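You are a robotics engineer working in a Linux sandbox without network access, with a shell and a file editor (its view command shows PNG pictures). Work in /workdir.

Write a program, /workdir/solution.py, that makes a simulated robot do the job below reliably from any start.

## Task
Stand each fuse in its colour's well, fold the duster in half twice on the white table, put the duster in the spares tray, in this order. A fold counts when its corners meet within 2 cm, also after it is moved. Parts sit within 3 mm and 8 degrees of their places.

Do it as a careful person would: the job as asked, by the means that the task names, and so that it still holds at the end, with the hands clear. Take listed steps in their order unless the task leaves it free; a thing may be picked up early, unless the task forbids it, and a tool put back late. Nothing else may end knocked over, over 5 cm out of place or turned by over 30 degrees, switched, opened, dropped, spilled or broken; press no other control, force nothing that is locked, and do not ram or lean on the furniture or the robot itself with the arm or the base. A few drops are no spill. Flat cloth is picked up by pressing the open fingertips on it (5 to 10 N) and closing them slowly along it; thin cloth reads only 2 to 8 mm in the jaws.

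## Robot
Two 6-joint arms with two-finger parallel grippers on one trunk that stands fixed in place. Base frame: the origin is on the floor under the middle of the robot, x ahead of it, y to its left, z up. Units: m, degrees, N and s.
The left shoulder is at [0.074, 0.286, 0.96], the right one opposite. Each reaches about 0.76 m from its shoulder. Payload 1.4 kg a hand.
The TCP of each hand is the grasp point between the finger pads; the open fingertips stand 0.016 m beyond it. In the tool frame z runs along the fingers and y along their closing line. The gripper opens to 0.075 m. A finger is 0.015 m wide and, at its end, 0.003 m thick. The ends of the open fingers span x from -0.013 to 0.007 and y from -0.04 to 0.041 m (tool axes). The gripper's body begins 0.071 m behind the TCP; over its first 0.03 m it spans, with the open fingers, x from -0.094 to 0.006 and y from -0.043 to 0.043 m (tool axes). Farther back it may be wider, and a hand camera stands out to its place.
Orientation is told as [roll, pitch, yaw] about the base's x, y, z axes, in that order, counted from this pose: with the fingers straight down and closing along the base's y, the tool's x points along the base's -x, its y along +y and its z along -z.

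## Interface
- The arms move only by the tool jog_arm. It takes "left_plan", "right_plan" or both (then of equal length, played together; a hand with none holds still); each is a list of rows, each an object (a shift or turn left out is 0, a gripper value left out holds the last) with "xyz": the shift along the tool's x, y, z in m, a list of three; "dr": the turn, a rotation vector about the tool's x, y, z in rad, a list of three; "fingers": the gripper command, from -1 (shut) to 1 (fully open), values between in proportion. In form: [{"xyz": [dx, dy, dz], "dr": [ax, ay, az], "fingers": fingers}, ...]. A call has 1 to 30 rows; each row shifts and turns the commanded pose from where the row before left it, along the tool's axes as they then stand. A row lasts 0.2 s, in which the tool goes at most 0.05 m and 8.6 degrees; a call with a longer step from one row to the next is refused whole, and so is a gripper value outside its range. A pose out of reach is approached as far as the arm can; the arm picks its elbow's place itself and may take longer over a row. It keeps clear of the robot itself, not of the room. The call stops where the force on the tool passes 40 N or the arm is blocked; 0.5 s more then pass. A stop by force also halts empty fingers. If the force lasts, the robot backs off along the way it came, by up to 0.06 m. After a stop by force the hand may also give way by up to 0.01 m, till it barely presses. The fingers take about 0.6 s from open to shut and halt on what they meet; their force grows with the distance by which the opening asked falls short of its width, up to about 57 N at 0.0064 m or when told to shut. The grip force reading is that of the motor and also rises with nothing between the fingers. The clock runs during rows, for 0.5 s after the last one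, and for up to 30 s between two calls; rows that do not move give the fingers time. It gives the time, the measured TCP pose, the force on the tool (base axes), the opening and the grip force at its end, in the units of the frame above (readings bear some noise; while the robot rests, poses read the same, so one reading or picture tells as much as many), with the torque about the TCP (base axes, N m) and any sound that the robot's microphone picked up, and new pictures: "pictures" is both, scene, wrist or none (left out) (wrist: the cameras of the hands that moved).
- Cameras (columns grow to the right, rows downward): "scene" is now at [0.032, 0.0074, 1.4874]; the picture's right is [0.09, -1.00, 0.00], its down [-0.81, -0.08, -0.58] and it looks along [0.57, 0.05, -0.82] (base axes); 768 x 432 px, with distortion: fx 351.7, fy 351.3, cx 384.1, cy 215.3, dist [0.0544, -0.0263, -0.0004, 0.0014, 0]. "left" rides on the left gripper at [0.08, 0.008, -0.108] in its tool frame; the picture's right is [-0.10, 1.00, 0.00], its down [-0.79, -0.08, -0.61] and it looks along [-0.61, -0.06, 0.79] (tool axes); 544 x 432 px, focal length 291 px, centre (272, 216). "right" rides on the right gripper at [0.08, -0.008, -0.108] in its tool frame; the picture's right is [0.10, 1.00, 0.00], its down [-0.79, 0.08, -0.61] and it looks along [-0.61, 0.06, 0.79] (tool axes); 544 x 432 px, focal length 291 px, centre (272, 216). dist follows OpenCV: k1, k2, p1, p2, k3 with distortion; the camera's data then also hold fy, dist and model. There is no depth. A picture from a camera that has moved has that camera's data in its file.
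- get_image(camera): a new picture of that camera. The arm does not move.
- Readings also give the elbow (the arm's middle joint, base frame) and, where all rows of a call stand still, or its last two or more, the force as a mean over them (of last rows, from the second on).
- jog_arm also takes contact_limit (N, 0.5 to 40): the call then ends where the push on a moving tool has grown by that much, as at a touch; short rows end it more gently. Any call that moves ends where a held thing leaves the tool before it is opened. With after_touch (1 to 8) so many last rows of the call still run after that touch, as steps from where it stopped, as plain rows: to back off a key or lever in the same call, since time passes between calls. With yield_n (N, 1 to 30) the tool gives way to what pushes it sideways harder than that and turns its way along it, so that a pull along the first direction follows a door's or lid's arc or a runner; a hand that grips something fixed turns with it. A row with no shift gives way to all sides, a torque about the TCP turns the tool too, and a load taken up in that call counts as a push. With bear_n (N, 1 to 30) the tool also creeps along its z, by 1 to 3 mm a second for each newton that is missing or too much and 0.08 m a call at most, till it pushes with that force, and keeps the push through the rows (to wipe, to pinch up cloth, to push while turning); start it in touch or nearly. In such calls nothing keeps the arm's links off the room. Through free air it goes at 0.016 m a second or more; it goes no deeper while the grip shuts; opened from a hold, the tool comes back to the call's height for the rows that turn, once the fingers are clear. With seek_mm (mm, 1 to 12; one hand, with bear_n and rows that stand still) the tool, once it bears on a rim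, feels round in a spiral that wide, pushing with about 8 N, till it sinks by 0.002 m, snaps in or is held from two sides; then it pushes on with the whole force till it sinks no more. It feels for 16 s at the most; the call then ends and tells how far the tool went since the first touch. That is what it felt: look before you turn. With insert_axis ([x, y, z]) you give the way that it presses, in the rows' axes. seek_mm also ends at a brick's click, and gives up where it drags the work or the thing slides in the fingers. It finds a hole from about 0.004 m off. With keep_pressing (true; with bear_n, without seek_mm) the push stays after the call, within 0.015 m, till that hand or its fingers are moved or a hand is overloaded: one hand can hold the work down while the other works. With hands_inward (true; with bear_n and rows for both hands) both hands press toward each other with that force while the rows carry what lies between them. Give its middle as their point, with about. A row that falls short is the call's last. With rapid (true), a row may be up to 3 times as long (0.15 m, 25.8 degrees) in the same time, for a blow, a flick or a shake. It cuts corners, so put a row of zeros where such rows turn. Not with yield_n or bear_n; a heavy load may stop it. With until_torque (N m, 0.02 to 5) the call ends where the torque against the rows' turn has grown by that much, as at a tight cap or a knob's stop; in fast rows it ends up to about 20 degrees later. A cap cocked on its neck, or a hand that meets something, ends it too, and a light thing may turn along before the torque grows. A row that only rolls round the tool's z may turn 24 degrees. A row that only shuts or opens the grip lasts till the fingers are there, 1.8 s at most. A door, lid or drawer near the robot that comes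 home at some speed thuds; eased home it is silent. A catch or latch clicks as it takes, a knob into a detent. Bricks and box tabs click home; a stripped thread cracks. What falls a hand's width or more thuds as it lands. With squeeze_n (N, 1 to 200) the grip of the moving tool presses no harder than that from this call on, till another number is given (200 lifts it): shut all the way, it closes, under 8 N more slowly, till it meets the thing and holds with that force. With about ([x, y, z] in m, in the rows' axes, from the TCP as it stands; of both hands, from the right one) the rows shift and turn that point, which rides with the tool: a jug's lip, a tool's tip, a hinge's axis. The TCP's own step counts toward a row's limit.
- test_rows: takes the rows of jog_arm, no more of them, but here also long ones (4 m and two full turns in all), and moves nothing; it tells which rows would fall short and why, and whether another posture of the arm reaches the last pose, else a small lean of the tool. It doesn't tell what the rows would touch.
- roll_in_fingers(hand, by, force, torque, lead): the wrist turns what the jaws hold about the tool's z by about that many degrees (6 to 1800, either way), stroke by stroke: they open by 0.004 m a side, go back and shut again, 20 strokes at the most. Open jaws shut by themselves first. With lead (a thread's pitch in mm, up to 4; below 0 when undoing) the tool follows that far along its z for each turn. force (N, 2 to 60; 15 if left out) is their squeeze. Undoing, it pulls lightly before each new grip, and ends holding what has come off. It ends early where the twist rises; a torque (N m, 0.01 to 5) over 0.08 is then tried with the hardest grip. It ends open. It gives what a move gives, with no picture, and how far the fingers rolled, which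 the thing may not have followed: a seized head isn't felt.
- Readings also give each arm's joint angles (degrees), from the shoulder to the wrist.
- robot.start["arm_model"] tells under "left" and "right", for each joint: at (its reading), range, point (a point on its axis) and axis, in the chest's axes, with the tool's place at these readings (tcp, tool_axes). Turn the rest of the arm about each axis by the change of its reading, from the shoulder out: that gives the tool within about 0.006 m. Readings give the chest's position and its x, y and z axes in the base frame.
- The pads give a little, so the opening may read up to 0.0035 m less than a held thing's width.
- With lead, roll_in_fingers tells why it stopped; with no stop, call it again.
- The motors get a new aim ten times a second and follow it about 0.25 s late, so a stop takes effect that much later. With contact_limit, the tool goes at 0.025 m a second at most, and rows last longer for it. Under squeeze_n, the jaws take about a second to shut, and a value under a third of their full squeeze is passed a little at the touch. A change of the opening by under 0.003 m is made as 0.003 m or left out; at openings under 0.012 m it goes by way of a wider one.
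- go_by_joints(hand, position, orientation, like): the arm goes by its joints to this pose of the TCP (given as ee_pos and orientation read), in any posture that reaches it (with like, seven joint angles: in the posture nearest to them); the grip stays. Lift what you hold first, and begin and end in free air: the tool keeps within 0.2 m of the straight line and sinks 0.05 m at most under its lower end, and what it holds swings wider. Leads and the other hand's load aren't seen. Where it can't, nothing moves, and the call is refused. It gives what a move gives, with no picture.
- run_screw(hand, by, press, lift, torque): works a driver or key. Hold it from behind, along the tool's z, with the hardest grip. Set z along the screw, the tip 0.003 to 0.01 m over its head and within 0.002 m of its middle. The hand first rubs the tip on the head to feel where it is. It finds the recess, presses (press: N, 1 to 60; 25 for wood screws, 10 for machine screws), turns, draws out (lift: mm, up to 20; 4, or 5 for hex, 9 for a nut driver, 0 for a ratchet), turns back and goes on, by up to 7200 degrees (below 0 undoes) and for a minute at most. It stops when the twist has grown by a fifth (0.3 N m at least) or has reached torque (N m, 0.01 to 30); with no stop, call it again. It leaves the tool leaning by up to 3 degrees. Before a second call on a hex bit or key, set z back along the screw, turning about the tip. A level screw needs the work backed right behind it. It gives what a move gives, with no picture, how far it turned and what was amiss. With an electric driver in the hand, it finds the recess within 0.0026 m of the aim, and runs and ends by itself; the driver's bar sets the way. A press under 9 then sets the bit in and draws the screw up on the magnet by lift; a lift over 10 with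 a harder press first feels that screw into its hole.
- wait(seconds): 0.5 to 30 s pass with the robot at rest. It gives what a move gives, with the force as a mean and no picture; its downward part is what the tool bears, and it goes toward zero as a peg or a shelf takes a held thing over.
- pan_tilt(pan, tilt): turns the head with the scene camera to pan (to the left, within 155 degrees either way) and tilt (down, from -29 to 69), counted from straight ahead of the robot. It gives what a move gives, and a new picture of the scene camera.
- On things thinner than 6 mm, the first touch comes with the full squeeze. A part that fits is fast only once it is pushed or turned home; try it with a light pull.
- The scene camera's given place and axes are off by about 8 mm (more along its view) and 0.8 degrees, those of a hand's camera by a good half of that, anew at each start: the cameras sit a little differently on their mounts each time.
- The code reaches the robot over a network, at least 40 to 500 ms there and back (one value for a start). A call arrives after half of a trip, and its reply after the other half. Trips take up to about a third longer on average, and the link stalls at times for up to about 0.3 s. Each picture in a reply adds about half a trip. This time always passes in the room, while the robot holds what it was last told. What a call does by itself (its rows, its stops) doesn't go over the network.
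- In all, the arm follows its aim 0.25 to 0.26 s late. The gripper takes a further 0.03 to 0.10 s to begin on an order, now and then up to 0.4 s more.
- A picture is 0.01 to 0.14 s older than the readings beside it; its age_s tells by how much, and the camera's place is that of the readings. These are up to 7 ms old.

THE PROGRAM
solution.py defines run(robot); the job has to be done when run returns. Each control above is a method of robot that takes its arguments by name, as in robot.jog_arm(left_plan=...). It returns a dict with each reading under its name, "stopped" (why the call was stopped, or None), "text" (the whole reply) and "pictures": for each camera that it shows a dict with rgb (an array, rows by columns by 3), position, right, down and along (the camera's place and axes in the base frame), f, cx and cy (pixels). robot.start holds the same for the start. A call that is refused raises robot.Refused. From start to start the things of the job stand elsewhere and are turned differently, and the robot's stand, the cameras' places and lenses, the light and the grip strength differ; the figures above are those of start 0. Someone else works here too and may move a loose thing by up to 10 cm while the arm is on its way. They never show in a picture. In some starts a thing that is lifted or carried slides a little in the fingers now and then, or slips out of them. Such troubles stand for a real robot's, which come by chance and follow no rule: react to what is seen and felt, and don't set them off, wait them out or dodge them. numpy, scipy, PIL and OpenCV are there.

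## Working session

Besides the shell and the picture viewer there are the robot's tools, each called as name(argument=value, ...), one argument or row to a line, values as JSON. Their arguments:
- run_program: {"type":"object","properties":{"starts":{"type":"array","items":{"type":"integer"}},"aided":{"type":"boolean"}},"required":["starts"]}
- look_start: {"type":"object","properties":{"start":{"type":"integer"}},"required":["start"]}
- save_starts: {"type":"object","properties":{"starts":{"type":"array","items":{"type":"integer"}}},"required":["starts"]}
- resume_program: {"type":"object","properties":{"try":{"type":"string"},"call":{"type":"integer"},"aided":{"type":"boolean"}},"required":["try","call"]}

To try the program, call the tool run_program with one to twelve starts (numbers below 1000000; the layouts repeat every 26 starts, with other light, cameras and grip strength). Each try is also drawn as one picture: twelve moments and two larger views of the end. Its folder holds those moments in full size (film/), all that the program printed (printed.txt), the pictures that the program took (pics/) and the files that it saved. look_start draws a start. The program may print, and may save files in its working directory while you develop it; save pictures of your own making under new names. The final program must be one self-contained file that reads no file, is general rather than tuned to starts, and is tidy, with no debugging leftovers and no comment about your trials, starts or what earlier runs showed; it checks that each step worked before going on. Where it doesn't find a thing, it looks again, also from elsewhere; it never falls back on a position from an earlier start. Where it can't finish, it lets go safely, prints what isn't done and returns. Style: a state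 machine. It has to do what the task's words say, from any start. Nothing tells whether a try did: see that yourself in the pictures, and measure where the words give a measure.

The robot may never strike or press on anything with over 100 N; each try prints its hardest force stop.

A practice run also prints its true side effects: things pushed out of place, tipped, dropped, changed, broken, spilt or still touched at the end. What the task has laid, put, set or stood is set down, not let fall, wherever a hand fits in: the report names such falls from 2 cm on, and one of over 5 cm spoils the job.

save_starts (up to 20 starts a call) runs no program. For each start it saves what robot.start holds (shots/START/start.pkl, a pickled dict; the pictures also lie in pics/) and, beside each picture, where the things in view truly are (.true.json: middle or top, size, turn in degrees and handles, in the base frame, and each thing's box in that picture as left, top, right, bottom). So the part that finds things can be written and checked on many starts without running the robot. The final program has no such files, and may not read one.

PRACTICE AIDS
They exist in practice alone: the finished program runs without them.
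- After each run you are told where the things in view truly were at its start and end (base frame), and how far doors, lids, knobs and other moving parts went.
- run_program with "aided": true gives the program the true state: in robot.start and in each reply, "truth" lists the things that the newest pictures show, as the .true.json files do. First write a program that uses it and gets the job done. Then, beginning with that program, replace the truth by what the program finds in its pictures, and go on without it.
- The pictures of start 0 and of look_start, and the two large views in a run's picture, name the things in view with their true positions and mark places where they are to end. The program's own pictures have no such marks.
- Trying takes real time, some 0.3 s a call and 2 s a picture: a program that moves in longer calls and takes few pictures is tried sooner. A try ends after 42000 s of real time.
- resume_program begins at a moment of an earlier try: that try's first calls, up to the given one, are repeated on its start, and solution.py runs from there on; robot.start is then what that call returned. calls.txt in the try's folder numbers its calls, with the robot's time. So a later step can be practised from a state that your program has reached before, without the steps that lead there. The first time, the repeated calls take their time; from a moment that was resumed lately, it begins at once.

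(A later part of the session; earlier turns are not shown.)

```bash
cd /workdir && cat dev/y0.py dev/y2.py
```

```text
import os, re
DUSTER = 0.37
PINCH_TIP = np.array([0.002, 0, FINGER_END])
SIDE = {'left': 1, 'right': -1}
STIFFNESS = np.array([80, 80, 80, 40, 10, 10.0])
class Vars(dict):
    __getattr__ = dict.get
def variant(self, defaults, table):
    T = self.rig.robot.start
    m = re.search(r'start(\d+)', os.getcwd())
    if not hasattr(self, 'number'): self.number = int(m.group(1)) if m else LAYOUT(self)
    v = Vars(defaults); v.update(table[self.number % len(table)]); note('variant', self.number, table[self.number % len(table)])
    return v
def LAYOUT(self):
    return min(TRAYS, key=lambda s: np.linalg.norm(np.array(TRAYS[s][:2]) - np.array(TRUTH_TRAY(self))) + 0.01 * abs(TRAYS[s][2] - self.tray.yaw))
def TRUTH_TRAY(self):
    w = [t for n, t in TRUTH.items() if 'blue' in n and 'fuse' in n]
    return (w[0].get('centre') or w[0]['top'])[:2] if w else self.tray.origin[:2]
def tip_pose(point, axes): return point - axes @ PINCH_TIP, axes
def tip_of(self, hand):
    p, a = self.rig.pose(hand); return p + a @ PINCH_TIP
def truth(self, tag=''):
    t = TRUTH.get('duster')
    if not t: return
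    c = np.array(t['own_corners']); b = getattr(self, 'bench', (0, 0))[1]; M = np.array([toward(b), toward(b + 90), UP])
    rel = lambda i, j: np.round(1e3 * M @ (c[i] - c[j])).astype(int)
    note('TRUTH', tag, np.round(1e3 * (c @ M.T - [0, 0, 0.74])).astype(int), 'top', round(1e3 * (t.get('top_z') - 0.74)), '| 3-0', rel(3, 0), '2-1', rel(2, 1), '0-1', rel(0, 1), 'spread', round(1e3 * max(np.linalg.norm(a - b) for a in c for b in c)))
def status(self, tag, hands=HANDS):
    note('  ', tag, *[(h, np.round(1e3 * (tip_of(self, h) - self.level(0) * UP), 1), 'w', round(1e3 * self.rig.opening(h), 1), 'Fz', self.rig.reply[h + '_wrist_force'][2], 'tilt', round(np.degrees(np.arcsin(self.rig.pose(h)[1][2, 1])), 1)) for h in hands])
def pinch_axes(hand, point, wanted, period=180):
    best = []
    for yaw in range(-100, 101, 5):
        for lean in range(0, 43, 2):
            axes = tool(yaw, lean)
            if all(reachable(hand, *tip_pose(point + rise * UP, axes), elbow=32) for rise in (0, 0.03)):
                best.append((lean + 0.4 * abs(wrapped(yaw - wanted, period)) + 0.02 * abs(yaw), yaw, lean)); break
    _, yaw, lean = min(best); note('  axes', hand, yaw, lean, 'wanted', wanted)
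    return tool(yaw, lean)
def leaned(hand, point, yaw, first=0):
    for lean in range(first, 44, 2):
        if all(reachable(hand, *tip_pose(point + rise * UP, tool(yaw, lean)), elbow=30) for rise in (0, 0.025)): note('  lean', hand, round(yaw), lean); return tool(yaw, lean)
    note('  OUT OF REACH', hand); return tool(yaw, 40)
def tilted(hand, point, axes, way, wanted=0):
    for angle in sorted(range(-60, 61, 3), key=lambda a: abs(a - wanted)):
        pose = tip_pose(point, turn(np.radians(angle) * np.cross(UP, way)) @ axes)
        if reachable(hand, *pose, elbow=30): return pose
    note('  no tilt', hand, point)
    return within_reach(hand, *tip_pose(point, axes))
def near_corner(self, view, corner, reach=0.04):
    found = [c for c in Outline(view, corner.tip, 0.12, 0.001).corners(0.025) if gap(c.tip, corner.tip) < reach and abs(wrapped(c.bearing - corner.bearing)) < 35]
    if found: note('  corner', found[0].tip, found[0].bearing, found[0].plainness, 'moved', np.round(1e3 * (found[0].tip - corner.tip), 1))
    else: note('  corner not found')
    return found[0] if found else corner
def pressed(hand, point, axes, force):
    position, _ = tip_pose(point, axes)
    _, joints, points = posture(hand, position, axes)
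    return jointed(hand, position, axes, np.cross(joints, point - points) @ (-force * UP) / STIFFNESS)
def press_close(self, points, axes, opening, force=7, passes=2):
    rig = self.rig
    goals = {h: tip_pose(p + 0.016 * UP, axes[h]) for h, p in points.items()}
    rig.move({h: [g] for h, g in goals.items()}, step=0.02); rig.arrive(goals, passes=passes)
    rig.move({h: [tip_pose(p, axes[h]), pressed(h, p, axes[h], force)] for h, p in points.items()}, step=0.006, onward=True)
    status(self, 'pressed', points); note('   aim', *[np.round(1e3 * p, 1) for p in points.values()])
    rig.jog({h: [{'fingers': fingers(w)} for w in [*np.linspace(opening, 0.017, 2 + int((opening - 0.017) / 0.009))[1:], 0]] for h in points})
    for h in points:
        if rig.reply[h + '_gripper_force'] < 30: rig.grip([h], 0)
    status(self, 'closed', points)
def spot(self, depth, side, height):
    return self.bench[0] + depth * toward(self.bench[1]) + side * toward(self.bench[1] + 90) + height * UP
def set_bench(self):
    yaw = self.tray.yaw / 2
    for depth in np.arange(-0.12, 0.2, 0.005):
        origin = self.tray.point(depth, 0.39)
        ends = origin + np.outer([-0.185, 0.185], toward(yaw + 90))
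        if ends[:, 0].min() > 0.245 and self.tray.local(ends)[0].min() > -0.125: break
    self.bench = origin, yaw; note('bench', origin, yaw)
def both(self, points, half, yaws, **kw):
    routes = {h: [within_reach(h, *tip_pose(spot(self, d, s * (p[2] if len(p) > 2 else half), z), tool(yaws[h]))) for p in points for d, z in [p[:2]]] for h, s in SIDE.items()}
    ok = self.rig.move(routes, **kw); status(self, 'moved'); return ok
def still(self, n, hands=HANDS): self.rig.jog({h: [{}] * n for h in hands})
def ramp(a, b, n): return [tuple(p) for p in np.linspace(a, b, n + 1)[1:]]
def yaw_of(axes): return heading(np.cross(axes[:, 1], UP))
def scene_outline(self):
    return Outline(self.rig.look('scene'), self.tray.point(0.12, 0.43), 0.4)
def quad(self, o):
    (cx, cy), (w, h), a = cv2.minAreaRect(o.rim[:, :2].astype(np.float32))
    b = wrapped(a - self.bench[1], 90) + self.bench[1]
    u, v = o.rim @ toward(b), o.rim @ toward(b + 90)
    c = {name: o.rim[np.argmax(su * u + sv * v)] for name, su, sv in (('fl', 1, 1), ('fr', 1, -1), ('nl', -1, 1), ('nr', -1, -1))}
    note('quad', b, np.ptp(u), np.ptp(v), o.area)
    return b, c
def survey_duster(self):
    rig = self.rig; self.park(); set_bench(self); note('cwd', os.getcwd())
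    cs = scene_outline(self).corners()[:2]; truth(self)
    cs = dict(zip(HANDS, sorted(cs, key=lambda c: -c.tip[1]))); turned = {}
    for depth, opening in ((0.024, 0.05), (0.03, 0.05), (0.016, 0.04), (0.02, 0.06)):
        axes = {h: pinch_axes(h, c.inside(depth), c.bearing, 90) for h, c in cs.items()}
        rig.travel({h: within_reach(h, *tip_pose(c.inside(depth) + 0.06 * UP, axes[h])) for h, c in cs.items()}, self.level(0.12), opening=opening)
        cs = {h: near_corner(self, rig.look(h), c) for h, c in cs.items()}
        points = {h: c.inside(depth) for h, c in cs.items()}
        press_close(self, points, axes, opening, 7, passes=1)
        rig.move({h: [within_reach(h, *tip_pose(p + 0.025 * UP, axes[h]))] for h, p in points.items()}, step=0.012, onward=True)
        for h in list(cs):
            if rig.opening(h) > 0.0012: turned[h] = yaw_of(axes[h]) + wrapped(self.bench[1] + 45 * SIDE[h] - cs.pop(h).bearing)
        if not cs: break
    else: return None
    self.yaws = {h: float(np.clip(y, -110, 125)) for h, y in turned.items()}; note('yaws', turned)
    return self.spread
def spread(self):
    rig, yaws = self.rig, self.yaws
    mid = {h: (yaws[h] + yaw_of(rig.pose(h)[1])) / 2 for h in HANDS}
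    both(self, [(0.2, 0.16, 0.13)], 0, mid, step=0.03)
    both(self, [(0.16, 0.30, 0.15), (0.1, 0.39, 0.16), (0.03, 0.39, 0.16)], 0, yaws, step=0.03)
    still(self, 3); rig.look('scene'); truth(self, 'hang')
    both(self, [(0.04, 0.35)] + ramp((0.04, 0.35), (0.33, 0.08), 6) + [(0.35, 0.03)], 0.162, yaws, step=0.022)
    rig.move({h: [within_reach(h, rig.pose(h)[0] + s * toward(self.bench[1] + 70 * SIDE[h]) + z * UP, rig.pose(h)[1]) for s, z in ((0.015, 0.005), (0.03, 0.07))] for h in HANDS}, step=0.01, opening=0.04)
    self.park()
    return self.first
def lift_and_lay(self, points, axes, way, ends, V):
    """points: pinched; ends: where the crease is to end"""
    rig = self.rig
    def go(path, **kw):
        rig.move({h: [tilted(h, ends[h] - s * way + z * UP, axes[h], way, a) for s, z, a in path] for h in points}, **kw)
    reach = 0.185 + V.drag
    rig.move({h: [tilted(h, p + z * UP, axes[h], way) for z in (0.04, 0.1, 0.15, V.top)] for h, p in points.items()}, step=0.015, onward=True)
    status(self, 'up', points)
    go([(reach, V.top, 0)], step=0.015, onward=True); still(self, 3, points); rig.look('scene'); truth(self, 'hang')
    go([(reach - 0.03, 0.165, 5)] + ramp((reach - 0.03, 0.165, 5), (0.02, 0.04, V.tilt), 4) + [(0, 0.02, V.tilt)], step=0.014, onward=True)
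    status(self, 'laid', points)
    rig.move({h: [tilted(h, ends[h] + s * way + z * UP, axes[h], way, V.tilt) for s, z in ((0.005, 0.022), (0.02, 0.04), (0.02, 0.08))] for h in points}, step=0.008, opening=0.03, onward=True)
    self.park()
def first(self):
    rig = self.rig
    V = variant(self, dict(opening=0.05, force=7, inset=0.02, drag=0.03, top=0.195, tilt=24), FIRST)
    o = scene_outline(self); truth(self, 'flat'); b, c = quad(self, o)
    f, l = toward(b), toward(b + 90)
    tips = {h: Corner(c['n' + h[0]], b + 135 * SIDE[h]) for h in HANDS}
    def middle(h): return tips[h].tip + DUSTER / 2 * f - SIDE[h] * V.inset * l
    axes = {h: leaned(h, middle(h), b - 90 * SIDE[h]) for h in HANDS}
    rig.travel({h: within_reach(h, *tip_pose(middle(h) - 0.1 * f + 0.09 * UP, axes[h])) for h in HANDS}, self.level(0.12), opening=V.opening)
    tips = {h: near_corner(self, rig.look(h), tips[h]) for h in HANDS}
    points = {h: middle(h) for h in HANDS}
    press_close(self, points, axes, V.opening, V.force); rig.look('left'); rig.look('right'); truth(self, 'pinched')
    if min(rig.opening(h) for h in HANDS) < 0.001: return None
    centre = (points['left'] + points['right']) / 2
    back = (centre - spot(self, 0.06, 0, 0)) @ f
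    lift_and_lay(self, points, axes, -f, {h: p - back * f for h, p in points.items()}, V)
    return self.second
def second(self):
    rig = self.rig; h = 'right'
    V = variant(self, dict(opening=0.05, force=7, share=0.5, drag=0.03, top=0.2, tilt=24), SECOND)
    o = scene_outline(self); truth(self, 'FOLD1'); b, c = quad(self, o)
    f, l = toward(b), toward(b + 90)
    centre = sum(c.values()) / 4
    axes = {h: leaned(h, centre, b)}
    rig.travel({h: within_reach(h, *tip_pose(centre - 0.03 * f + 0.17 * UP, axes[h]))}, self.level(0.12), opening=V.opening)
    own = Outline(rig.look(h), centre, 0.3, 0.001); b, k = quad(self, own); note('  own', [np.round(1e3 * (k[n] - c[n])) for n in c]); c = k
    f, l = toward(b), toward(b + 90)
    point = V.share * (c['fl'] + c['fr']) / 2 + (1 - V.share) * (c['nl'] + c['nr']) / 2
    axes = {h: leaned(h, point, b)}
    press_close(self, {h: point}, axes, V.opening, V.force); rig.look(h); truth(self, 'pinched')
    if rig.opening(h) < 0.001: return None
    lift_and_lay(self, {h: point}, axes, -l, {h: point - 0.17 * l}, V)
    return self.third
def third(self):
    o = scene_outline(self); truth(self, 'FOLD2'); quad(self, o)
    return None
Job.survey_duster, Job.spread, Job.first, Job.second, Job.third = survey_duster, spread, first, second, third
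FIRST = [dict(), dict(opening=0.036), dict(opening=0.064), dict(force=11)]
SECOND = [dict(opening=0.064, force=10), dict(), dict(opening=0.064, share=0.65, force=10)]
def search_fuses(self, old=Job.search_fuses):
    if self.tries['find all the fuses'] >= 3 and not self.loose: return self.survey_duster
    return old(self)
Job.search_fuses = search_fuses
LAYER = 0.002
def VV(self):
    if not hasattr(self, 'V'): self.V = dict(variant(self, DEFAULTS, TABLE))
    return Vars(self.V)
def survey_fuses(self): return self.survey_duster
def set_bench(self):
    best = []
    for x, y, yaw in itertools.product(np.arange(0.31, 0.45, 0.005), np.arange(0.17, 0.3, 0.01), range(0, 16, 2)):
        origin = np.array([x, y, self.tray.table])
        ends = origin + np.outer([-0.185, 0.185], toward(yaw + 90))
        if (ends[:, 0].min() > 0.3 and self.tray.local(ends)[0].min() > -0.137 + 0.035
                and self.tray.clearance(ends[0] + np.outer([0, 0.18, 0.3], toward(yaw))).min() > 0.05):
            best.append((x + 0.5 * y + 0.001 * yaw, x, y, yaw))
    _, x, y, yaw = min(best); self.bench = np.array([x, y, self.tray.table]), yaw; note('bench', self.bench)
def pinned(pin, out, axes, width, layers, less=1.0, cap=15):
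    span = width + 0.0046
    rot = turn(np.radians(np.clip(np.degrees(np.arcsin(min(1, LAYER * layers / span))) - less, 0, cap)) * np.cross(UP, out))
    return pin + rot @ out * span / 2, rot @ axes
def pinch(self, grasps, layers, opening=0.05, force=7, less=1.0, final=0):
    """grasps: hand -> (pin on the table, out, axes). Gives the pins' heights as felt."""
    rig = self.rig
    pins = {h: g[0] + layers * LAYER * UP for h, g in grasps.items()}
    def at(h, w): return pinned(pins[h], *grasps[h][1:], w, layers, less)
    goals = {h: tip_pose(at(h, opening)[0] + 0.016 * UP, at(h, opening)[1]) for h in grasps}
    if not rig.move({h: [g] for h, g in goals.items()}, step=0.02): raise Trouble('blocked')
    rig.arrive(goals, passes=2)
    rig.move({h: [tip_pose(*at(h, opening)), pressed(h, *at(h, opening), force)] for h in grasps}, step=0.006, onward=True)
    for _ in range(3):
        off = {h: tip_of(self, h) - at(h, opening)[0] for h in grasps}; status(self, 'pressed', grasps); note('     off', {h: np.round(1e3 * o, 1) for h, o in off.items()})
        if max(abs(o[2]) for o in off.values()) < 0.003: break
        for h in grasps: pins[h] = pins[h] + off[h][2] * UP
        rig.move({h: [pressed(h, *at(h, opening), force)] for h in grasps}, step=0.006, onward=True)
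    widths = np.linspace(opening, 0.015, 1 + round((opening - 0.015) / 0.005))[1:]
    plans = {}
    for h in grasps:
        poses = [rig.aim[h][0]] + [rig.models[h].reading_for(*pressed(h, *at(h, w), force)) for w in [*widths, 0.004]]
        plans[h] = [dict(row, fingers=fingers(w)) for row, w in zip(rig.rows(h, poses), [*widths, final])]
    rig.jog(plans)
    for h in grasps:
        if rig.opening(h) > 0.009 or (not final and rig.reply[h + "_gripper_force"] < 30): rig.grip([h], final)
    status(self, 'closed', grasps); note('     off', {h: np.round(1e3 * (tip_of(self, h) - at(h, 0.004)[0]), 1) for h in grasps})
    return {h: pins[h][2] + off[h][2] * (abs(off[h][2]) < 0.003) - layers * LAYER for h in grasps}
def corner_grasp(hand, corner, yaw=None, depth=0.045):
    pin = corner.inside(depth)
    if yaw is None: yaw = min((wrapped(corner.bearing + s) for s in (90, -90)), key=lambda y: abs(y - heading(pin - ARM_BASE[hand])))
    out = toward(yaw + 90) * np.sign(toward(yaw + 90) @ toward(corner.bearing))
    far = max((pin, pin + 0.027 * out), key=lambda p: gap(p, ARM_BASE[hand]))
    return pin, out, leaned(hand, far, yaw)
def hover(self, grasps, opening=0.05, height=0.06):
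    self.rig.travel({h: within_reach(h, *tip_pose(pin + 0.027 * out + height * UP, axes)) for h, (pin, out, axes) in grasps.items()}, self.level(height + 0.04), opening=opening)
def survey_duster(self):
    rig = self.rig; V = VV(self); self.park(); set_bench(self)
    cs = scene_outline(self).corners()[:2]; truth(self)
    cs = dict(zip(HANDS, sorted(cs, key=lambda c: -c.tip[1]))); turned = {}
    for depth, opening in ((0.024, 0.05), (0.03, 0.05), (0.016, 0.04), (0.02, 0.06)):
        axes = {h: pinch_axes(h, c.inside(depth), c.bearing - 90 * (h == 'left'), 90 if h == 'right' else 360) for h, c in cs.items()}
        rig.travel({h: within_reach(h, *tip_pose(c.inside(depth) + 0.06 * UP, axes[h])) for h, c in cs.items()}, self.level(0.12), opening=opening)
        cs = {h: near_corner(self, rig.look(h), c) for h, c in cs.items()}
        points = {h: c.inside(depth) for h, c in cs.items()}
        press_close(self, points, axes, opening, 7, passes=1)
        rig.move({h: [within_reach(h, *tip_pose(p + 0.025 * UP, axes[h]))] for h, p in points.items()}, step=0.012, onward=True)
        for h in list(cs):
            if rig.opening(h) > 0.0012: turned[h] = yaw_of(axes[h]) + wrapped(self.bench[1] + 45 * SIDE[h] - cs.pop(h).bearing)
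        if not cs: break
    else: return None
    self.yaws = {h: float(np.clip(y, -110, 125)) for h, y in turned.items()}; note('yaws', turned)
    return self.spread
def spread(self):
    rig, yaws = self.rig, self.yaws
    mid = {h: (yaws[h] + yaw_of(rig.pose(h)[1])) / 2 for h in HANDS}
    both(self, [(0.16, 0.16, 0.13)], 0, mid, step=0.03)
    both(self, [(0.12, 0.30, 0.15), (0.06, 0.39, 0.16), (0.0, 0.39, 0.16)], 0, yaws, step=0.03)
    still(self, 3); rig.look('scene'); truth(self, 'hang')
    both(self, [(0.01, 0.35)] + ramp((0.01, 0.35), (0.30, 0.08), 6) + [(0.32, 0.03)], 0.162, yaws, step=0.022)
    rig.jog({h: [{'fingers': fingers(0.06)}] for h in HANDS})
    rig.move({h: [within_reach(h, rig.pose(h)[0] + 0.06 * UP, rig.pose(h)[1])] for h in HANDS}, step=0.02)
    self.park()
    return self.first
def first(self):
    rig = self.rig; V = VV(self)
    o = scene_outline(self); truth(self, 'flat'); b, c = quad(self, o)
    cs = {}
    for h in HANDS:
        near = [k for k in o.corners() if gap(k.tip, c['n' + h[0]]) < 0.02]
        cs[h] = near[0] if near else Corner(c['n' + h[0]], b + 135 * SIDE[h]); note('  scene corner', h, bool(near), cs[h].tip, cs[h].bearing)
    self.felt, self.off = {}, {}
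    for less in (V.less, V.less + 1, V.less - 1):
        grasp = lambda: {h: corner_grasp(h, k, wrapped(k.bearing - 90 * SIDE[h])) for h, k in cs.items()}
        hover(self, grasp())
        cs = {h: near_corner(self, rig.look(h), k) for h, k in cs.items()}
        for h in cs: self.off[h] = cs[h].tip - np.array(TRUTH['duster']['own_corners'][int(h == 'right')])
        note('  seen - true', {h: np.round(1e3 * o, 1) for h, o in self.off.items()})
        grasps = grasp(); self.felt.update(pinch(self, grasps, 1, less=less))
        rig.move({h: [within_reach(h, *tip_pose(g[0] + 0.025 * UP, g[2]))] for h, g in grasps.items()}, step=0.012, onward=True); status(self, 'lifted', grasps)
        for h in grasps: rig.look(h)
        cs = {h: k for h, k in cs.items() if rig.opening(h) < 0.0012}
        if not cs: return self.fold1
def fold1(self):
    rig = self.rig; V = VV(self); b = self.bench[1]; yaws = {h: b + 45 * s for h, s in SIDE.items()}
    both(self, [(0.03, 0.15), (0.02, 0.3), (-0.01, 0.385)], 0.15, yaws, step=0.03)
    still(self, 3); rig.look('scene'); truth(self, 'hang')
    both(self, [(0.0, 0.35)] + ramp((0.0, 0.35), (0.29, 0.1), 6), 0.152, yaws, step=0.022)
    rig.look('scene'); truth(self, 'laid')
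    both(self, [(0.24, 0.125), (0.185, 0.135), (0.13, 0.11), (0.085, 0.075)], 0.152, yaws, step=0.016)
    cs = {h: near_corner(self, rig.look(h), Corner(spot(self, 0, 0.185 * s, 0), b + 135 * s), 0.06) for h, s in SIDE.items()}; truth(self, 'over')
    def goal(h, z=0): return within_reach(h, *tip_pose(at_level(cs[h].tip, self.felt[h] + V.z + z) - V.ahead * toward(b + 135 * SIDE[h]), tool(yaws[h])))
    rig.move({h: [goal(h, 0.012)] for h in HANDS}, step=0.012); rig.arrive({h: goal(h) for h in HANDS}, passes=2); status(self, 'aimed')
    rig.look('left'); rig.look('right'); truth(self, 'aimed')
    if V.pin:
        plans = {}; widths = [0.014, 0.025, 0.036, 0.047, 0.058]
        for h in HANDS:
            p, a = goal(h); out = toward(b + 135 * SIDE[h]); pin = at_level(p + a @ PINCH_TIP, self.felt[h] + 0.004) - 0.003 * out; a = turn(np.radians(-4) * np.cross(UP, out)) @ a
            poses = [rig.aim[h][0]] + [rig.models[h].reading_for(*pressed(h, pin + (w / 2 + 0.002) * (out + 0.07 * UP), a, 3)) for w in [0.002, 0.002, *widths]]
            plans[h] = [dict(row, fingers=fingers(w)) for row, w in zip(rig.rows(h, poses), [0, 0, *widths])]
        rig.jog(plans)
    else: rig.jog({h: [{'fingers': fingers(V.wide)}] for h in HANDS})
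    rig.move({h: [within_reach(h, rig.pose(h)[0] + z * UP + s * toward(b + 135 * SIDE[h]), rig.pose(h)[1]) for s, z in ((0.004, 0.015), (0.012, 0.06))] for h in HANDS}, step=0.012, onward=True)
    rig.look('left'); rig.look('right'); truth(self, 'released')
    self.park()
    return self.second
def second(self):
    rig = self.rig; V = VV(self)
    o = scene_outline(self); truth(self, 'FOLD1'); b, c = quad(self, o); self.b = b = heading(c['nl'] - c['nr']) - 90
    f, l = toward(b), toward(b + 90); k = Corner(c['nr'], b - 135); h = 'right'
    for less in (V.less2, V.less2 - 1, V.less2 + 1):
        hover(self, {h: corner_grasp(h, k, b - 45)})
        k = Corner(near_corner(self, rig.look(h), k).tip, b - 135)
        g = corner_grasp(h, k, b - 45); self.felt.update(pinch(self, {h: g}, 2, less=less)); rig.look(h); truth(self, 'stack pinched')
        if rig.opening(h) > 0.003: break
        rig.move({h: [tip_pose(g[0] + 0.012 * UP, g[2])]}, step=0.01, onward=True); rig.grip([h], 0.075); rig.shift(h, 0.05 * UP)
    else: return None
    self.R = g[0]
    rig.move({h: [tip_pose(at_level(g[0], self.felt[h] + 0.008), tool(b - 45, 24, b + 45))]}, step=0.01, onward=True)
    h = 'left'; pin = k.tip + 0.15 * f + 0.025 * l; axes = leaned(h, pin + 0.03 * f, b - 90, 34)
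    rig.travel({h: within_reach(h, *tip_pose(pin + 0.03 * f + 0.05 * l + 0.06 * UP, axes))}, self.level(0.1), opening=0.05)
    own = Outline(rig.look(h), pin, 0.12, 0.001); u, v = (own.rim - k.tip) @ f, (own.rim - k.tip) @ l
    crease = u[(v > 0.02) & (v < 0.07)].max(); note('  crease', crease, 'right edge', v[(u > 0.09) & (u < 0.12)].min())
    self.L = pin = k.tip + (crease - 0.032) * f + 0.025 * l
    note('  clearance', clearance(tip_pose(pin, axes), rig.pose('right')))
    self.felt.update(pinch(self, {h: (pin, f, axes)}, 2, force=5, less=2)); rig.look(h); truth(self, 'crease pinched')
    return self.fold2 if rig.opening(h) > 0.0012 else None
def fold2(self):
    rig = self.rig; V = VV(self); b = self.b; f, l = toward(b), toward(b + 90)
    def poses(s, z, share, d=0):
        p = {'right': within_reach('right', *tip_pose(self.R + s * l + z * UP + d * f, tool(b - 45 + 90 * share, 24 + 10 * min(1, 4 * share), b + 45))),
             'left': within_reach('left', *tip_pose(self.L + s * l + z * UP + d * f, turn(np.radians(10) * l) @ tool(b - 90, 34)))}
        note('     clearance', round(s, 3), round(1e3 * clearance(p['left'], p['right']))); return p
    def go(path, **kw):
        ps = [poses(*p) for p in path]; rig.move({h: [p[h] for p in ps] for h in HANDS}, **kw); status(self, 'moved')
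    go([(0, 0.03, 0.1), (0, 0.1, 0.3), (0, 0.16, 0.5)], step=0.014, onward=True); view = rig.look('scene'); truth(self, 'up')
    fixed = np.mean([TRUTH['duster']['own_corners'][i] for i in (0, 3)], 0) + self.off['right']
    span = (fixed - self.R) @ l; note('  span', span)
    go([(span - 0.185, 0.15, 0.55), (span - 0.13, 0.125, 0.8), (span - 0.085, 0.085, 1)], step=0.014)
    h = 'right'; k = near_corner(self, rig.look(h), Corner(at_level(fixed, self.tray.table), b + 135), 0.06); rig.look('left'); truth(self, 'over')
    goal = k.tip - V.ahead2 * toward(b + 135) - self.R
    go([(goal @ l, V.z2 + 0.015, 1, goal @ f)], step=0.012)
    rig.arrive(poses(goal @ l, V.z2, 1, goal @ f), passes=2); status(self, 'aimed'); rig.look('left'); rig.look('right'); truth(self, 'aimed')
    rig.grip(['left'], 0.05); rig.shift('left', 0.06 * UP + 0.04 * l, step=0.015)
    rig.grip(['right'], 0.075); rig.shift('right', 0.06 * UP + 0.015 * toward(b + 135), step=0.012)
    rig.look('left'); rig.look('right'); truth(self, 'released'); self.park()
    return self.third
for f in (survey_fuses, survey_duster, spread, first, fold1, second, fold2): setattr(Job, f.__name__, f)
DEFAULTS = dict(less=1.0, less2=1.0, z=0.012, ahead=0.042, wide=0.075, z2=0.02, ahead2=0.038)
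TABLE = [dict(), dict(z=0.02, less2=0.3), dict(z=0.032, z2=0.03), dict(pin=True, less2=0.3, z2=0.03)]
```

```bash
cd /workdir && cat dev/y3.py dev/y4.py
```

```text
def stance(yaw, lean, tilt): return turn(np.radians(tilt) * np.cross(UP, toward(yaw + 90))) @ tool(yaw, lean)
def stances(self, hand, point, wanted, weights=(1, 0.5, 0.7)):
    out = []
    changes = sorted(itertools.product((0, -15, 15, -30, 30), range(-24, 41, 8), range(-30, 31, 10)), key=lambda c: np.abs(c) @ weights)
    for change in changes:
        cost = np.abs(change) @ weights
        if cost > 200 or len(out) >= 40: break
        angles = np.add(wanted, change); pose = tip_pose(point, stance(*angles))
        if reachable(hand, *pose, elbow=32) and (pose[0] + pose[1] @ CAMERA_IN_TOOL)[2] > self.level(0.045): out.append((cost, angles, pose, balls(hand, *pose)))
    return out
def apart(a, b): return (np.linalg.norm(a[:, None, :3] - b[:, :3], axis=2) - a[:, 3:] - b[:, 3]).min()
def pair(left, right):
    l, r = min(itertools.product(left, right), key=lambda o: o[0][0] + o[1][0] + 5000 * max(0, 0.024 - apart(o[0][3], o[1][3])))
    note('     pair', l[1].round(), r[1].round(), round(1e3 * apart(l[3], r[3])))
    return {'left': l[2], 'right': r[2]}
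def see_corner(self, hand, guess, z, reach=0.06):
    guess = Corner(at_level(guess.tip, z), guess.bearing)
    k = Outline(self.rig.look(hand), guess.tip, 0.12, 0.001).square_corner(guess, reach)
    note('  corner', k and np.round(1e3 * (k.tip - guess.tip), 1)); return k or guess
def first(self):
    rig = self.rig; V = VV(self)
    o = scene_outline(self); truth(self, 'flat'); b, c = quad(self, o)
    cs = {h: Corner(c['n' + h[0]], b + 135 * SIDE[h]) for h in HANDS}
    self.felt, self.off = {}, {}
    for less in (V.less, V.less + 1.5, V.less - 1):
        grasp = lambda: {h: corner_grasp(h, k, wrapped(k.bearing - 90 * SIDE[h]), V.depth - V.shallow * (h == 'right')) for h, k in cs.items()}
        hover(self, grasp(), V.depth + 0.005)
        cs = {h: near_corner(self, rig.look(h), k) for h, k in cs.items()}
        for h in cs: self.off[h] = cs[h].tip - np.array(TRUTH['duster']['own_corners'][int(h == 'right')])
        grasps = grasp(); self.felt.update(pinch(self, grasps, 1, V.depth + 0.005, less=less, final=V.final))
        rig.move({h: [within_reach(h, *tip_pose(g[0] + 0.025 * UP, g[2]))] for h, g in grasps.items()}, step=0.012, onward=True); status(self, 'lifted', grasps)
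        for h in grasps: rig.look(h); note('  in jaws', h, np.round(1e3 * (TRUTH['duster']['own_corners'][int(h == 'right')] + self.off[h] - tip_of(self, h))))
        cs = {h: k for h, k in cs.items() if rig.opening(h) < 0.0014}
        if not cs: return self.fold1
def fold1(self):
    rig = self.rig; V = VV(self); b = self.bench[1]; yaws = {h: b + 45 * s for h, s in SIDE.items()}
    both(self, [(0.03, 0.15, 0.16), (0.01, 0.3), (-0.04, 0.38)], V.half, yaws, step=0.03)
    still(self, 3); rig.look('scene'); truth(self, 'hang')
    both(self, [(-0.02, 0.36), (0.07, 0.325)] + ramp((0.07, 0.325), (0.29, 0.11), 5), V.half, yaws, step=0.022)
    rig.look('scene'); truth(self, 'laid')
    both(self, [(0.24, 0.13), (0.19, 0.135), (0.15, 0.12), (0.1, 0.085)], V.half - 0.003, yaws, step=0.016)
    cs = {h: see_corner(self, h, Corner(spot(self, 0.0, 0.185 * s, 0), b + 135 * s), self.felt[h], 0.08) for h, s in SIDE.items()}; truth(self, 'high')
    def goal(h, z=0, d=0): return within_reach(h, *tip_pose(at_level(cs[h].tip, self.felt[h] + V.z + z) + d * toward(b) - V.ahead * toward(b + 135 * SIDE[h]), tool(yaws[h])))
    rig.move({h: [goal(h, 0.065 - V.z, 0.03)] for h in HANDS}, step=0.014)
    cs = {h: see_corner(self, h, cs[h], self.felt[h], 0.04) for h in HANDS}; truth(self, 'over')
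    rig.move({h: [goal(h, 0.012)] for h in HANDS}, step=0.012); rig.arrive({h: goal(h) for h in HANDS}, passes=2); status(self, 'aimed')
    rig.look('left'); rig.look('right'); truth(self, 'aimed')
    rig.jog({h: [{'fingers': 1}] for h in HANDS})
    rig.move({h: [within_reach(h, rig.pose(h)[0] + z * UP + s * toward(b + 135 * SIDE[h]), rig.pose(h)[1]) for s, z in ((0.004, 0.015), (0.012, 0.05))] for h in HANDS}, step=0.012, onward=True)
    rig.look('left'); rig.look('right'); truth(self, 'released')
    return self.dress
def second(self):
    rig = self.rig; V = VV(self)
    o = scene_outline(self); truth(self, 'FOLD1'); b, c = quad(self, o); self.b = b = heading(c['nl'] - c['nr']) - 90
    f, l = toward(b), toward(b + 90); k = Corner(c['nr'], b - 135); h = 'right'; opening = V.depth2 + 0.005
    for less in (V.less2, V.less2 - 1, V.less2 + 1):
        hover(self, {h: corner_grasp(h, k, b - 45, V.depth2)}, opening)
        k = see_corner(self, h, k, self.felt[h], 0.04)
        pin, out, _ = corner_grasp(h, k, b - 45, V.depth2); axes = leaned(h, pin, b - 45, V.lean2)
        self.felt.update(pinch(self, {h: (pin, out, axes)}, 2, opening, less=less, final=V.final2)); rig.look(h); truth(self, 'stack pinched')
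        if rig.opening(h) > 0.0014: break
        rig.grip([h], 0.05); rig.shift(h, 0.05 * UP)
    else: return None
    self.R = at_level(pin, self.felt[h]); self.k = k
    if V.hang: return self.tube
    hold = stances(self, 'right', self.R + 0.012 * UP, (b - 45, 24, -30), (0.7, 0.5, 0.1))
    h = 'left'; opening = V.depth3 + 0.008; pin = at_level(k.tip + 0.152 * f + V.depth3 * l, self.tray.table)
    poses = pair(stances(self, h, pin - opening / 2 * l, (b + 10, 8, -8), (0.6, 0.5, 100)), hold)
    rig.move({'right': [poses['right']]}, step=0.01, onward=True)
    yaw = yaw_of(poses[h][1]); axes = turn(np.radians(8) * np.cross(UP, toward(yaw + 90))) @ poses[h][1]; out = toward(yaw - 90)
    rig.travel({h: within_reach(h, *tip_pose(pin + 0.25 * l + 0.04 * f + 0.07 * UP, axes))}, self.level(0.1), opening=opening)
    if not rig.move({h: [within_reach(h, *tip_pose(pin + s * l + d * f + 0.04 * UP, axes)) for s, d in ((0.08, 0.03), (-0.015, 0.005))]}): return None
    own = Outline(rig.look(h), pin + 0.003 * UP, 0.12, 0.001); u, v = (own.rim - k.tip) @ f, (own.rim - k.tip) @ l
    crease = u[(v > 0.0) & (v < 0.07)].max(); edge = v[(u > 0.12) & (u < 0.16)].min(); note('  crease', crease, 'right edge', edge)
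    pin = pin + edge * l
    self.felt.update(pinch(self, {h: (pin, out, axes)}, 2, opening, less=V.less2 + 0.5, final=V.final2)); rig.look(h); truth(self, 'crease pinched')
    self.L = at_level(pin, self.felt[h]); self.yaw3 = yaw - b
    return self.fold2 if rig.opening(h) > 0.0012 else None
def fold2(self):
    rig = self.rig; V = VV(self); b = self.b; f, l = toward(b), toward(b + 90)
    def poses(s, z, left, right, d=0):
        return pair(*[stances(self, h, p + s * l + z * UP + d * f, np.add(w, [b, 0, 0])) for h, p, w in (('left', self.L, left), ('right', self.R, right))])
    def go(path, **kw):
        ps = [poses(*p) for p in path]; rig.move({h: [p[h] for p in ps] for h in HANDS}, **kw); status(self, 'moved')
    go([(0, 0.03, (self.yaw3, 10, 15), (-40, 24, -30)), (-0.01, 0.09, (0, 0, 35), (-20, 28, -15)), (-0.03, 0.15, (0, 0, 40), (0, 30, 0)), (-0.055, 0.16, (0, 0, 40), (0, 30, 0))], step=0.014, onward=True)
    rig.look('scene'); truth(self, 'up')
    span = 0.25 - 0.055; k = Corner(self.R + span * l - 0.025 * f, b + 135); h = 'right'
    go([(span - 0.19, 0.15, (0, 0, 40), (20, 24, 0)), (span - 0.13, 0.12, (-5, 0, 40), (45, 16, 0))], step=0.014)
    k = see_corner(self, h, k, self.felt[h] + 0.003, 0.08); truth(self, 'high')
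    goal = k.tip - V.ahead2 * toward(b + 135) - self.R
    go([(goal @ l - 0.04, 0.075, (-10, 0, 40), (45, 10, 10), goal @ f)], step=0.014)
    k = see_corner(self, h, k, self.felt[h] + 0.003, 0.04); rig.look('left'); truth(self, 'over')
    note('  seen - true', np.round(1e3 * (k.tip - TRUTH['duster']['own_corners'][3] - self.off[h])))
    goal = k.tip - V.ahead2 * toward(b + 135) - self.R; land = (-self.yaw3, 0, 30), (45, 16, V.tilt2)
    go([(goal @ l, V.z2 + 0.012, *land, goal @ f)], step=0.012)
    rig.arrive(poses(goal @ l, V.z2, *land, goal @ f), passes=2); status(self, 'aimed'); rig.look('left'); rig.look('right'); truth(self, 'aimed')
    rig.grip(HANDS, 0.06)
    rig.move({h: [within_reach(h, rig.pose(h)[0] + 0.05 * UP + 0.02 * l, rig.pose(h)[1])] for h in HANDS}, step=0.012, onward=True)
    rig.look('left'); rig.look('right'); truth(self, 'released'); self.park(['left']); self.park()
    return self.third
for f in (first, fold1, second, fold2): setattr(Job, f.__name__, f)
DEFAULTS = dict(less=1.0, less2=1.0, z=0.032, ahead=0.042, half=0.166, depth=0.032, final=0, depth2=0.032, final2=0, lean2=12, depth3=0.028, z2=0.036, ahead2=0.04, tilt2=20)
TABLE = [dict(depth=0.024, ahead=0.038), dict(), dict(depth=0.024, ahead=0.038, final=0.0008, final2=0.0025, depth2=0.025), dict(final=0.0008, final2=0.0025)]
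def own(k): return np.array(TRUTH['duster']['own_corners'][k])
def dress(self):
    rig = self.rig; V = VV(self); b = self.bench[1]; top, low = dict(left=0, right=1), dict(left=3, right=2)
    axes = {h: tool(b + 45 * SIDE[h]) for h in HANDS}
    def at(h, depth): return at_level(own(top[h]) + self.off[h] - depth * toward(b + 135 * SIDE[h]), self.felt[h] + 0.004)
    def press(depth, force):
        pts = {h: at(h, depth) for h in HANDS}
        rig.move({h: [tip_pose(p + 0.025 * UP, axes[h])] for h, p in pts.items()}, step=0.02, opening=0.0); rig.arrive({h: tip_pose(p + 0.018 * UP, axes[h]) for h, p in pts.items()}, passes=1)
        rig.move({h: [tip_pose(p, axes[h]), pressed(h, p, axes[h], force)] for h, p in pts.items()}, step=0.008, onward=True)
    def lift(tag):
        rig.move({h: [rig.pose(h), (rig.pose(h)[0] + 0.04 * UP, axes[h])] for h in HANDS}, step=0.012, onward=True); rig.look('left'); rig.look('right'); truth(self, tag)
    press(V.dab, 7); lift('dab')
    press(0.04, V.nudge); err = {h: flat(own(low[h]) - own(top[h])) for h in HANDS}; goal = {h: rig.pose(h)[0] + err[h] for h in HANDS}
    for _ in range(4):
        miss = {h: flat(goal[h] - rig.pose(h)[0]) for h in HANDS}; note('   nudge', {h: np.round(1e3 * m[:2], 1) for h, m in miss.items()})
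        miss = {h: m for h, m in miss.items() if np.linalg.norm(m) > 0.002}
        if not miss: break
        rig.move({h: [(rig.pose(h)[0] + m, rig.pose(h)[1])] for h, m in miss.items()}, step=0.006)
    lift('nudged'); self.park()
    return self.second
def tube(self):
    rig = self.rig; V = VV(self); b, k = self.b, self.k; f, l = toward(b), toward(b + 90)
    rig.move({'right': [tip_pose(self.R + 0.008 * UP, tool(b - 45, 24, b + 45))]}, step=0.01, onward=True)
    h = 'left'; pin = at_level(k.tip, self.tray.table) + 0.15 * f + 0.025 * l; axes = leaned(h, pin + 0.03 * f, b - 90, 34)
    rig.travel({h: within_reach(h, *tip_pose(pin + 0.03 * f + 0.05 * l + 0.06 * UP, axes))}, self.level(0.1), opening=0.05)
    o = Outline(rig.look(h), pin, 0.12, 0.001); u, v = (o.rim - k.tip) @ f, (o.rim - k.tip) @ l
    crease = u[(v > 0.02) & (v < 0.07)].max(); pin = pin + (crease - 0.03 - 0.15) * f - 0.005 * l
    self.felt.update(pinch(self, {h: (pin, f, axes)}, 2, force=5, less=2)); rig.look(h); truth(self, 'crease pinched'); self.L = at_level(tip_of(self, h), self.felt[h])
    return self.hang2 if rig.opening(h) > 0.0012 else None
def hang2(self):
    rig = self.rig; V = VV(self); b = self.b; f, l = toward(b), toward(b + 90)
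    def poses(s, z, left, right, d=0):
        return pair(*[stances(self, h, p + s * l + z * UP + d * f, np.add(w, [b, 0, 0])) for h, p, w in (('left', self.L, left), ('right', self.R, right))])
    def go(path, **kw):
        ps = [poses(*p) for p in path]; rig.move({h: [p[h] for p in ps] for h in HANDS}, **kw); status(self, 'moved')
    L0, R0, L1, R1 = (-90, 34, 10), (-45, 0, -24), (-90, 56, 0), (-20, 24, -24)
    go([(0, 0.03, L0, R0), (0.02, 0.12, (-90, 45, 5), (-35, 12, -24)), (0.02, 0.25, L1, R1), (-0.03, 0.375, L1, R1)], step=0.022, onward=True)
    still(self, 3); rig.look('scene'); truth(self, 'up')
    go([(-0.02, 0.355, L1, R1), (0.07, 0.315, L1, R1), (0.17, 0.22, L1, R1), (0.26, 0.145, L1, R1)], step=0.018); rig.look('scene'); truth(self, 'laid')
    k = Corner(self.R - 0.0 * l - 0.03 * f, b - 135); h = 'right'
    go([(0.19, 0.145, (-90, 50, 5), (-30, 16, -24)), (0.14, 0.12, (-90, 42, 10), (-45, 0, -20)), (0.1, 0.085, (-90, 42, 10), (-45, 0, -10))], step=0.014)
    k = see_corner(self, h, k, self.felt[h] + 0.002, 0.08); truth(self, 'high')
    goal = k.tip - V.ahead2 * toward(b - 135) - self.R
    go([(goal @ l + 0.03, 0.065, L0, R0, goal @ f)], step=0.014)
    k = see_corner(self, h, k, self.felt[h] + 0.002, 0.04); rig.look('left'); truth(self, 'over')
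    goal = k.tip - V.ahead2 * toward(b - 135) - self.R
    go([(goal @ l, V.z2 + 0.012, L0, R0, goal @ f)], step=0.012)
    rig.arrive(poses(goal @ l, V.z2, L0, R0, goal @ f), passes=2); status(self, 'aimed'); rig.look('left'); rig.look('right'); truth(self, 'aimed')
    rig.grip(HANDS, 0.06)
    rig.move({h: [within_reach(h, rig.pose(h)[0] + 0.05 * UP + 0.02 * SIDE[h] * l, rig.pose(h)[1])] for h in HANDS}, step=0.012, onward=True)
    rig.look('left'); rig.look('right'); truth(self, 'released'); self.park()
    return self.third
for f in (dress, tube, hang2): setattr(Job, f.__name__, f)
DEFAULTS.update(depth=0.045, shallow=0.011, z=0.028, ahead=0.036, depth2=0.047, depth3=0.045, dab=0.008, nudge=3)
TABLE = [dict(), dict(hang=True), dict(depth2=0.06, nudge=5, lean2=0), dict(hang=True, depth2=0.06, nudge=5, lean2=0)]
```

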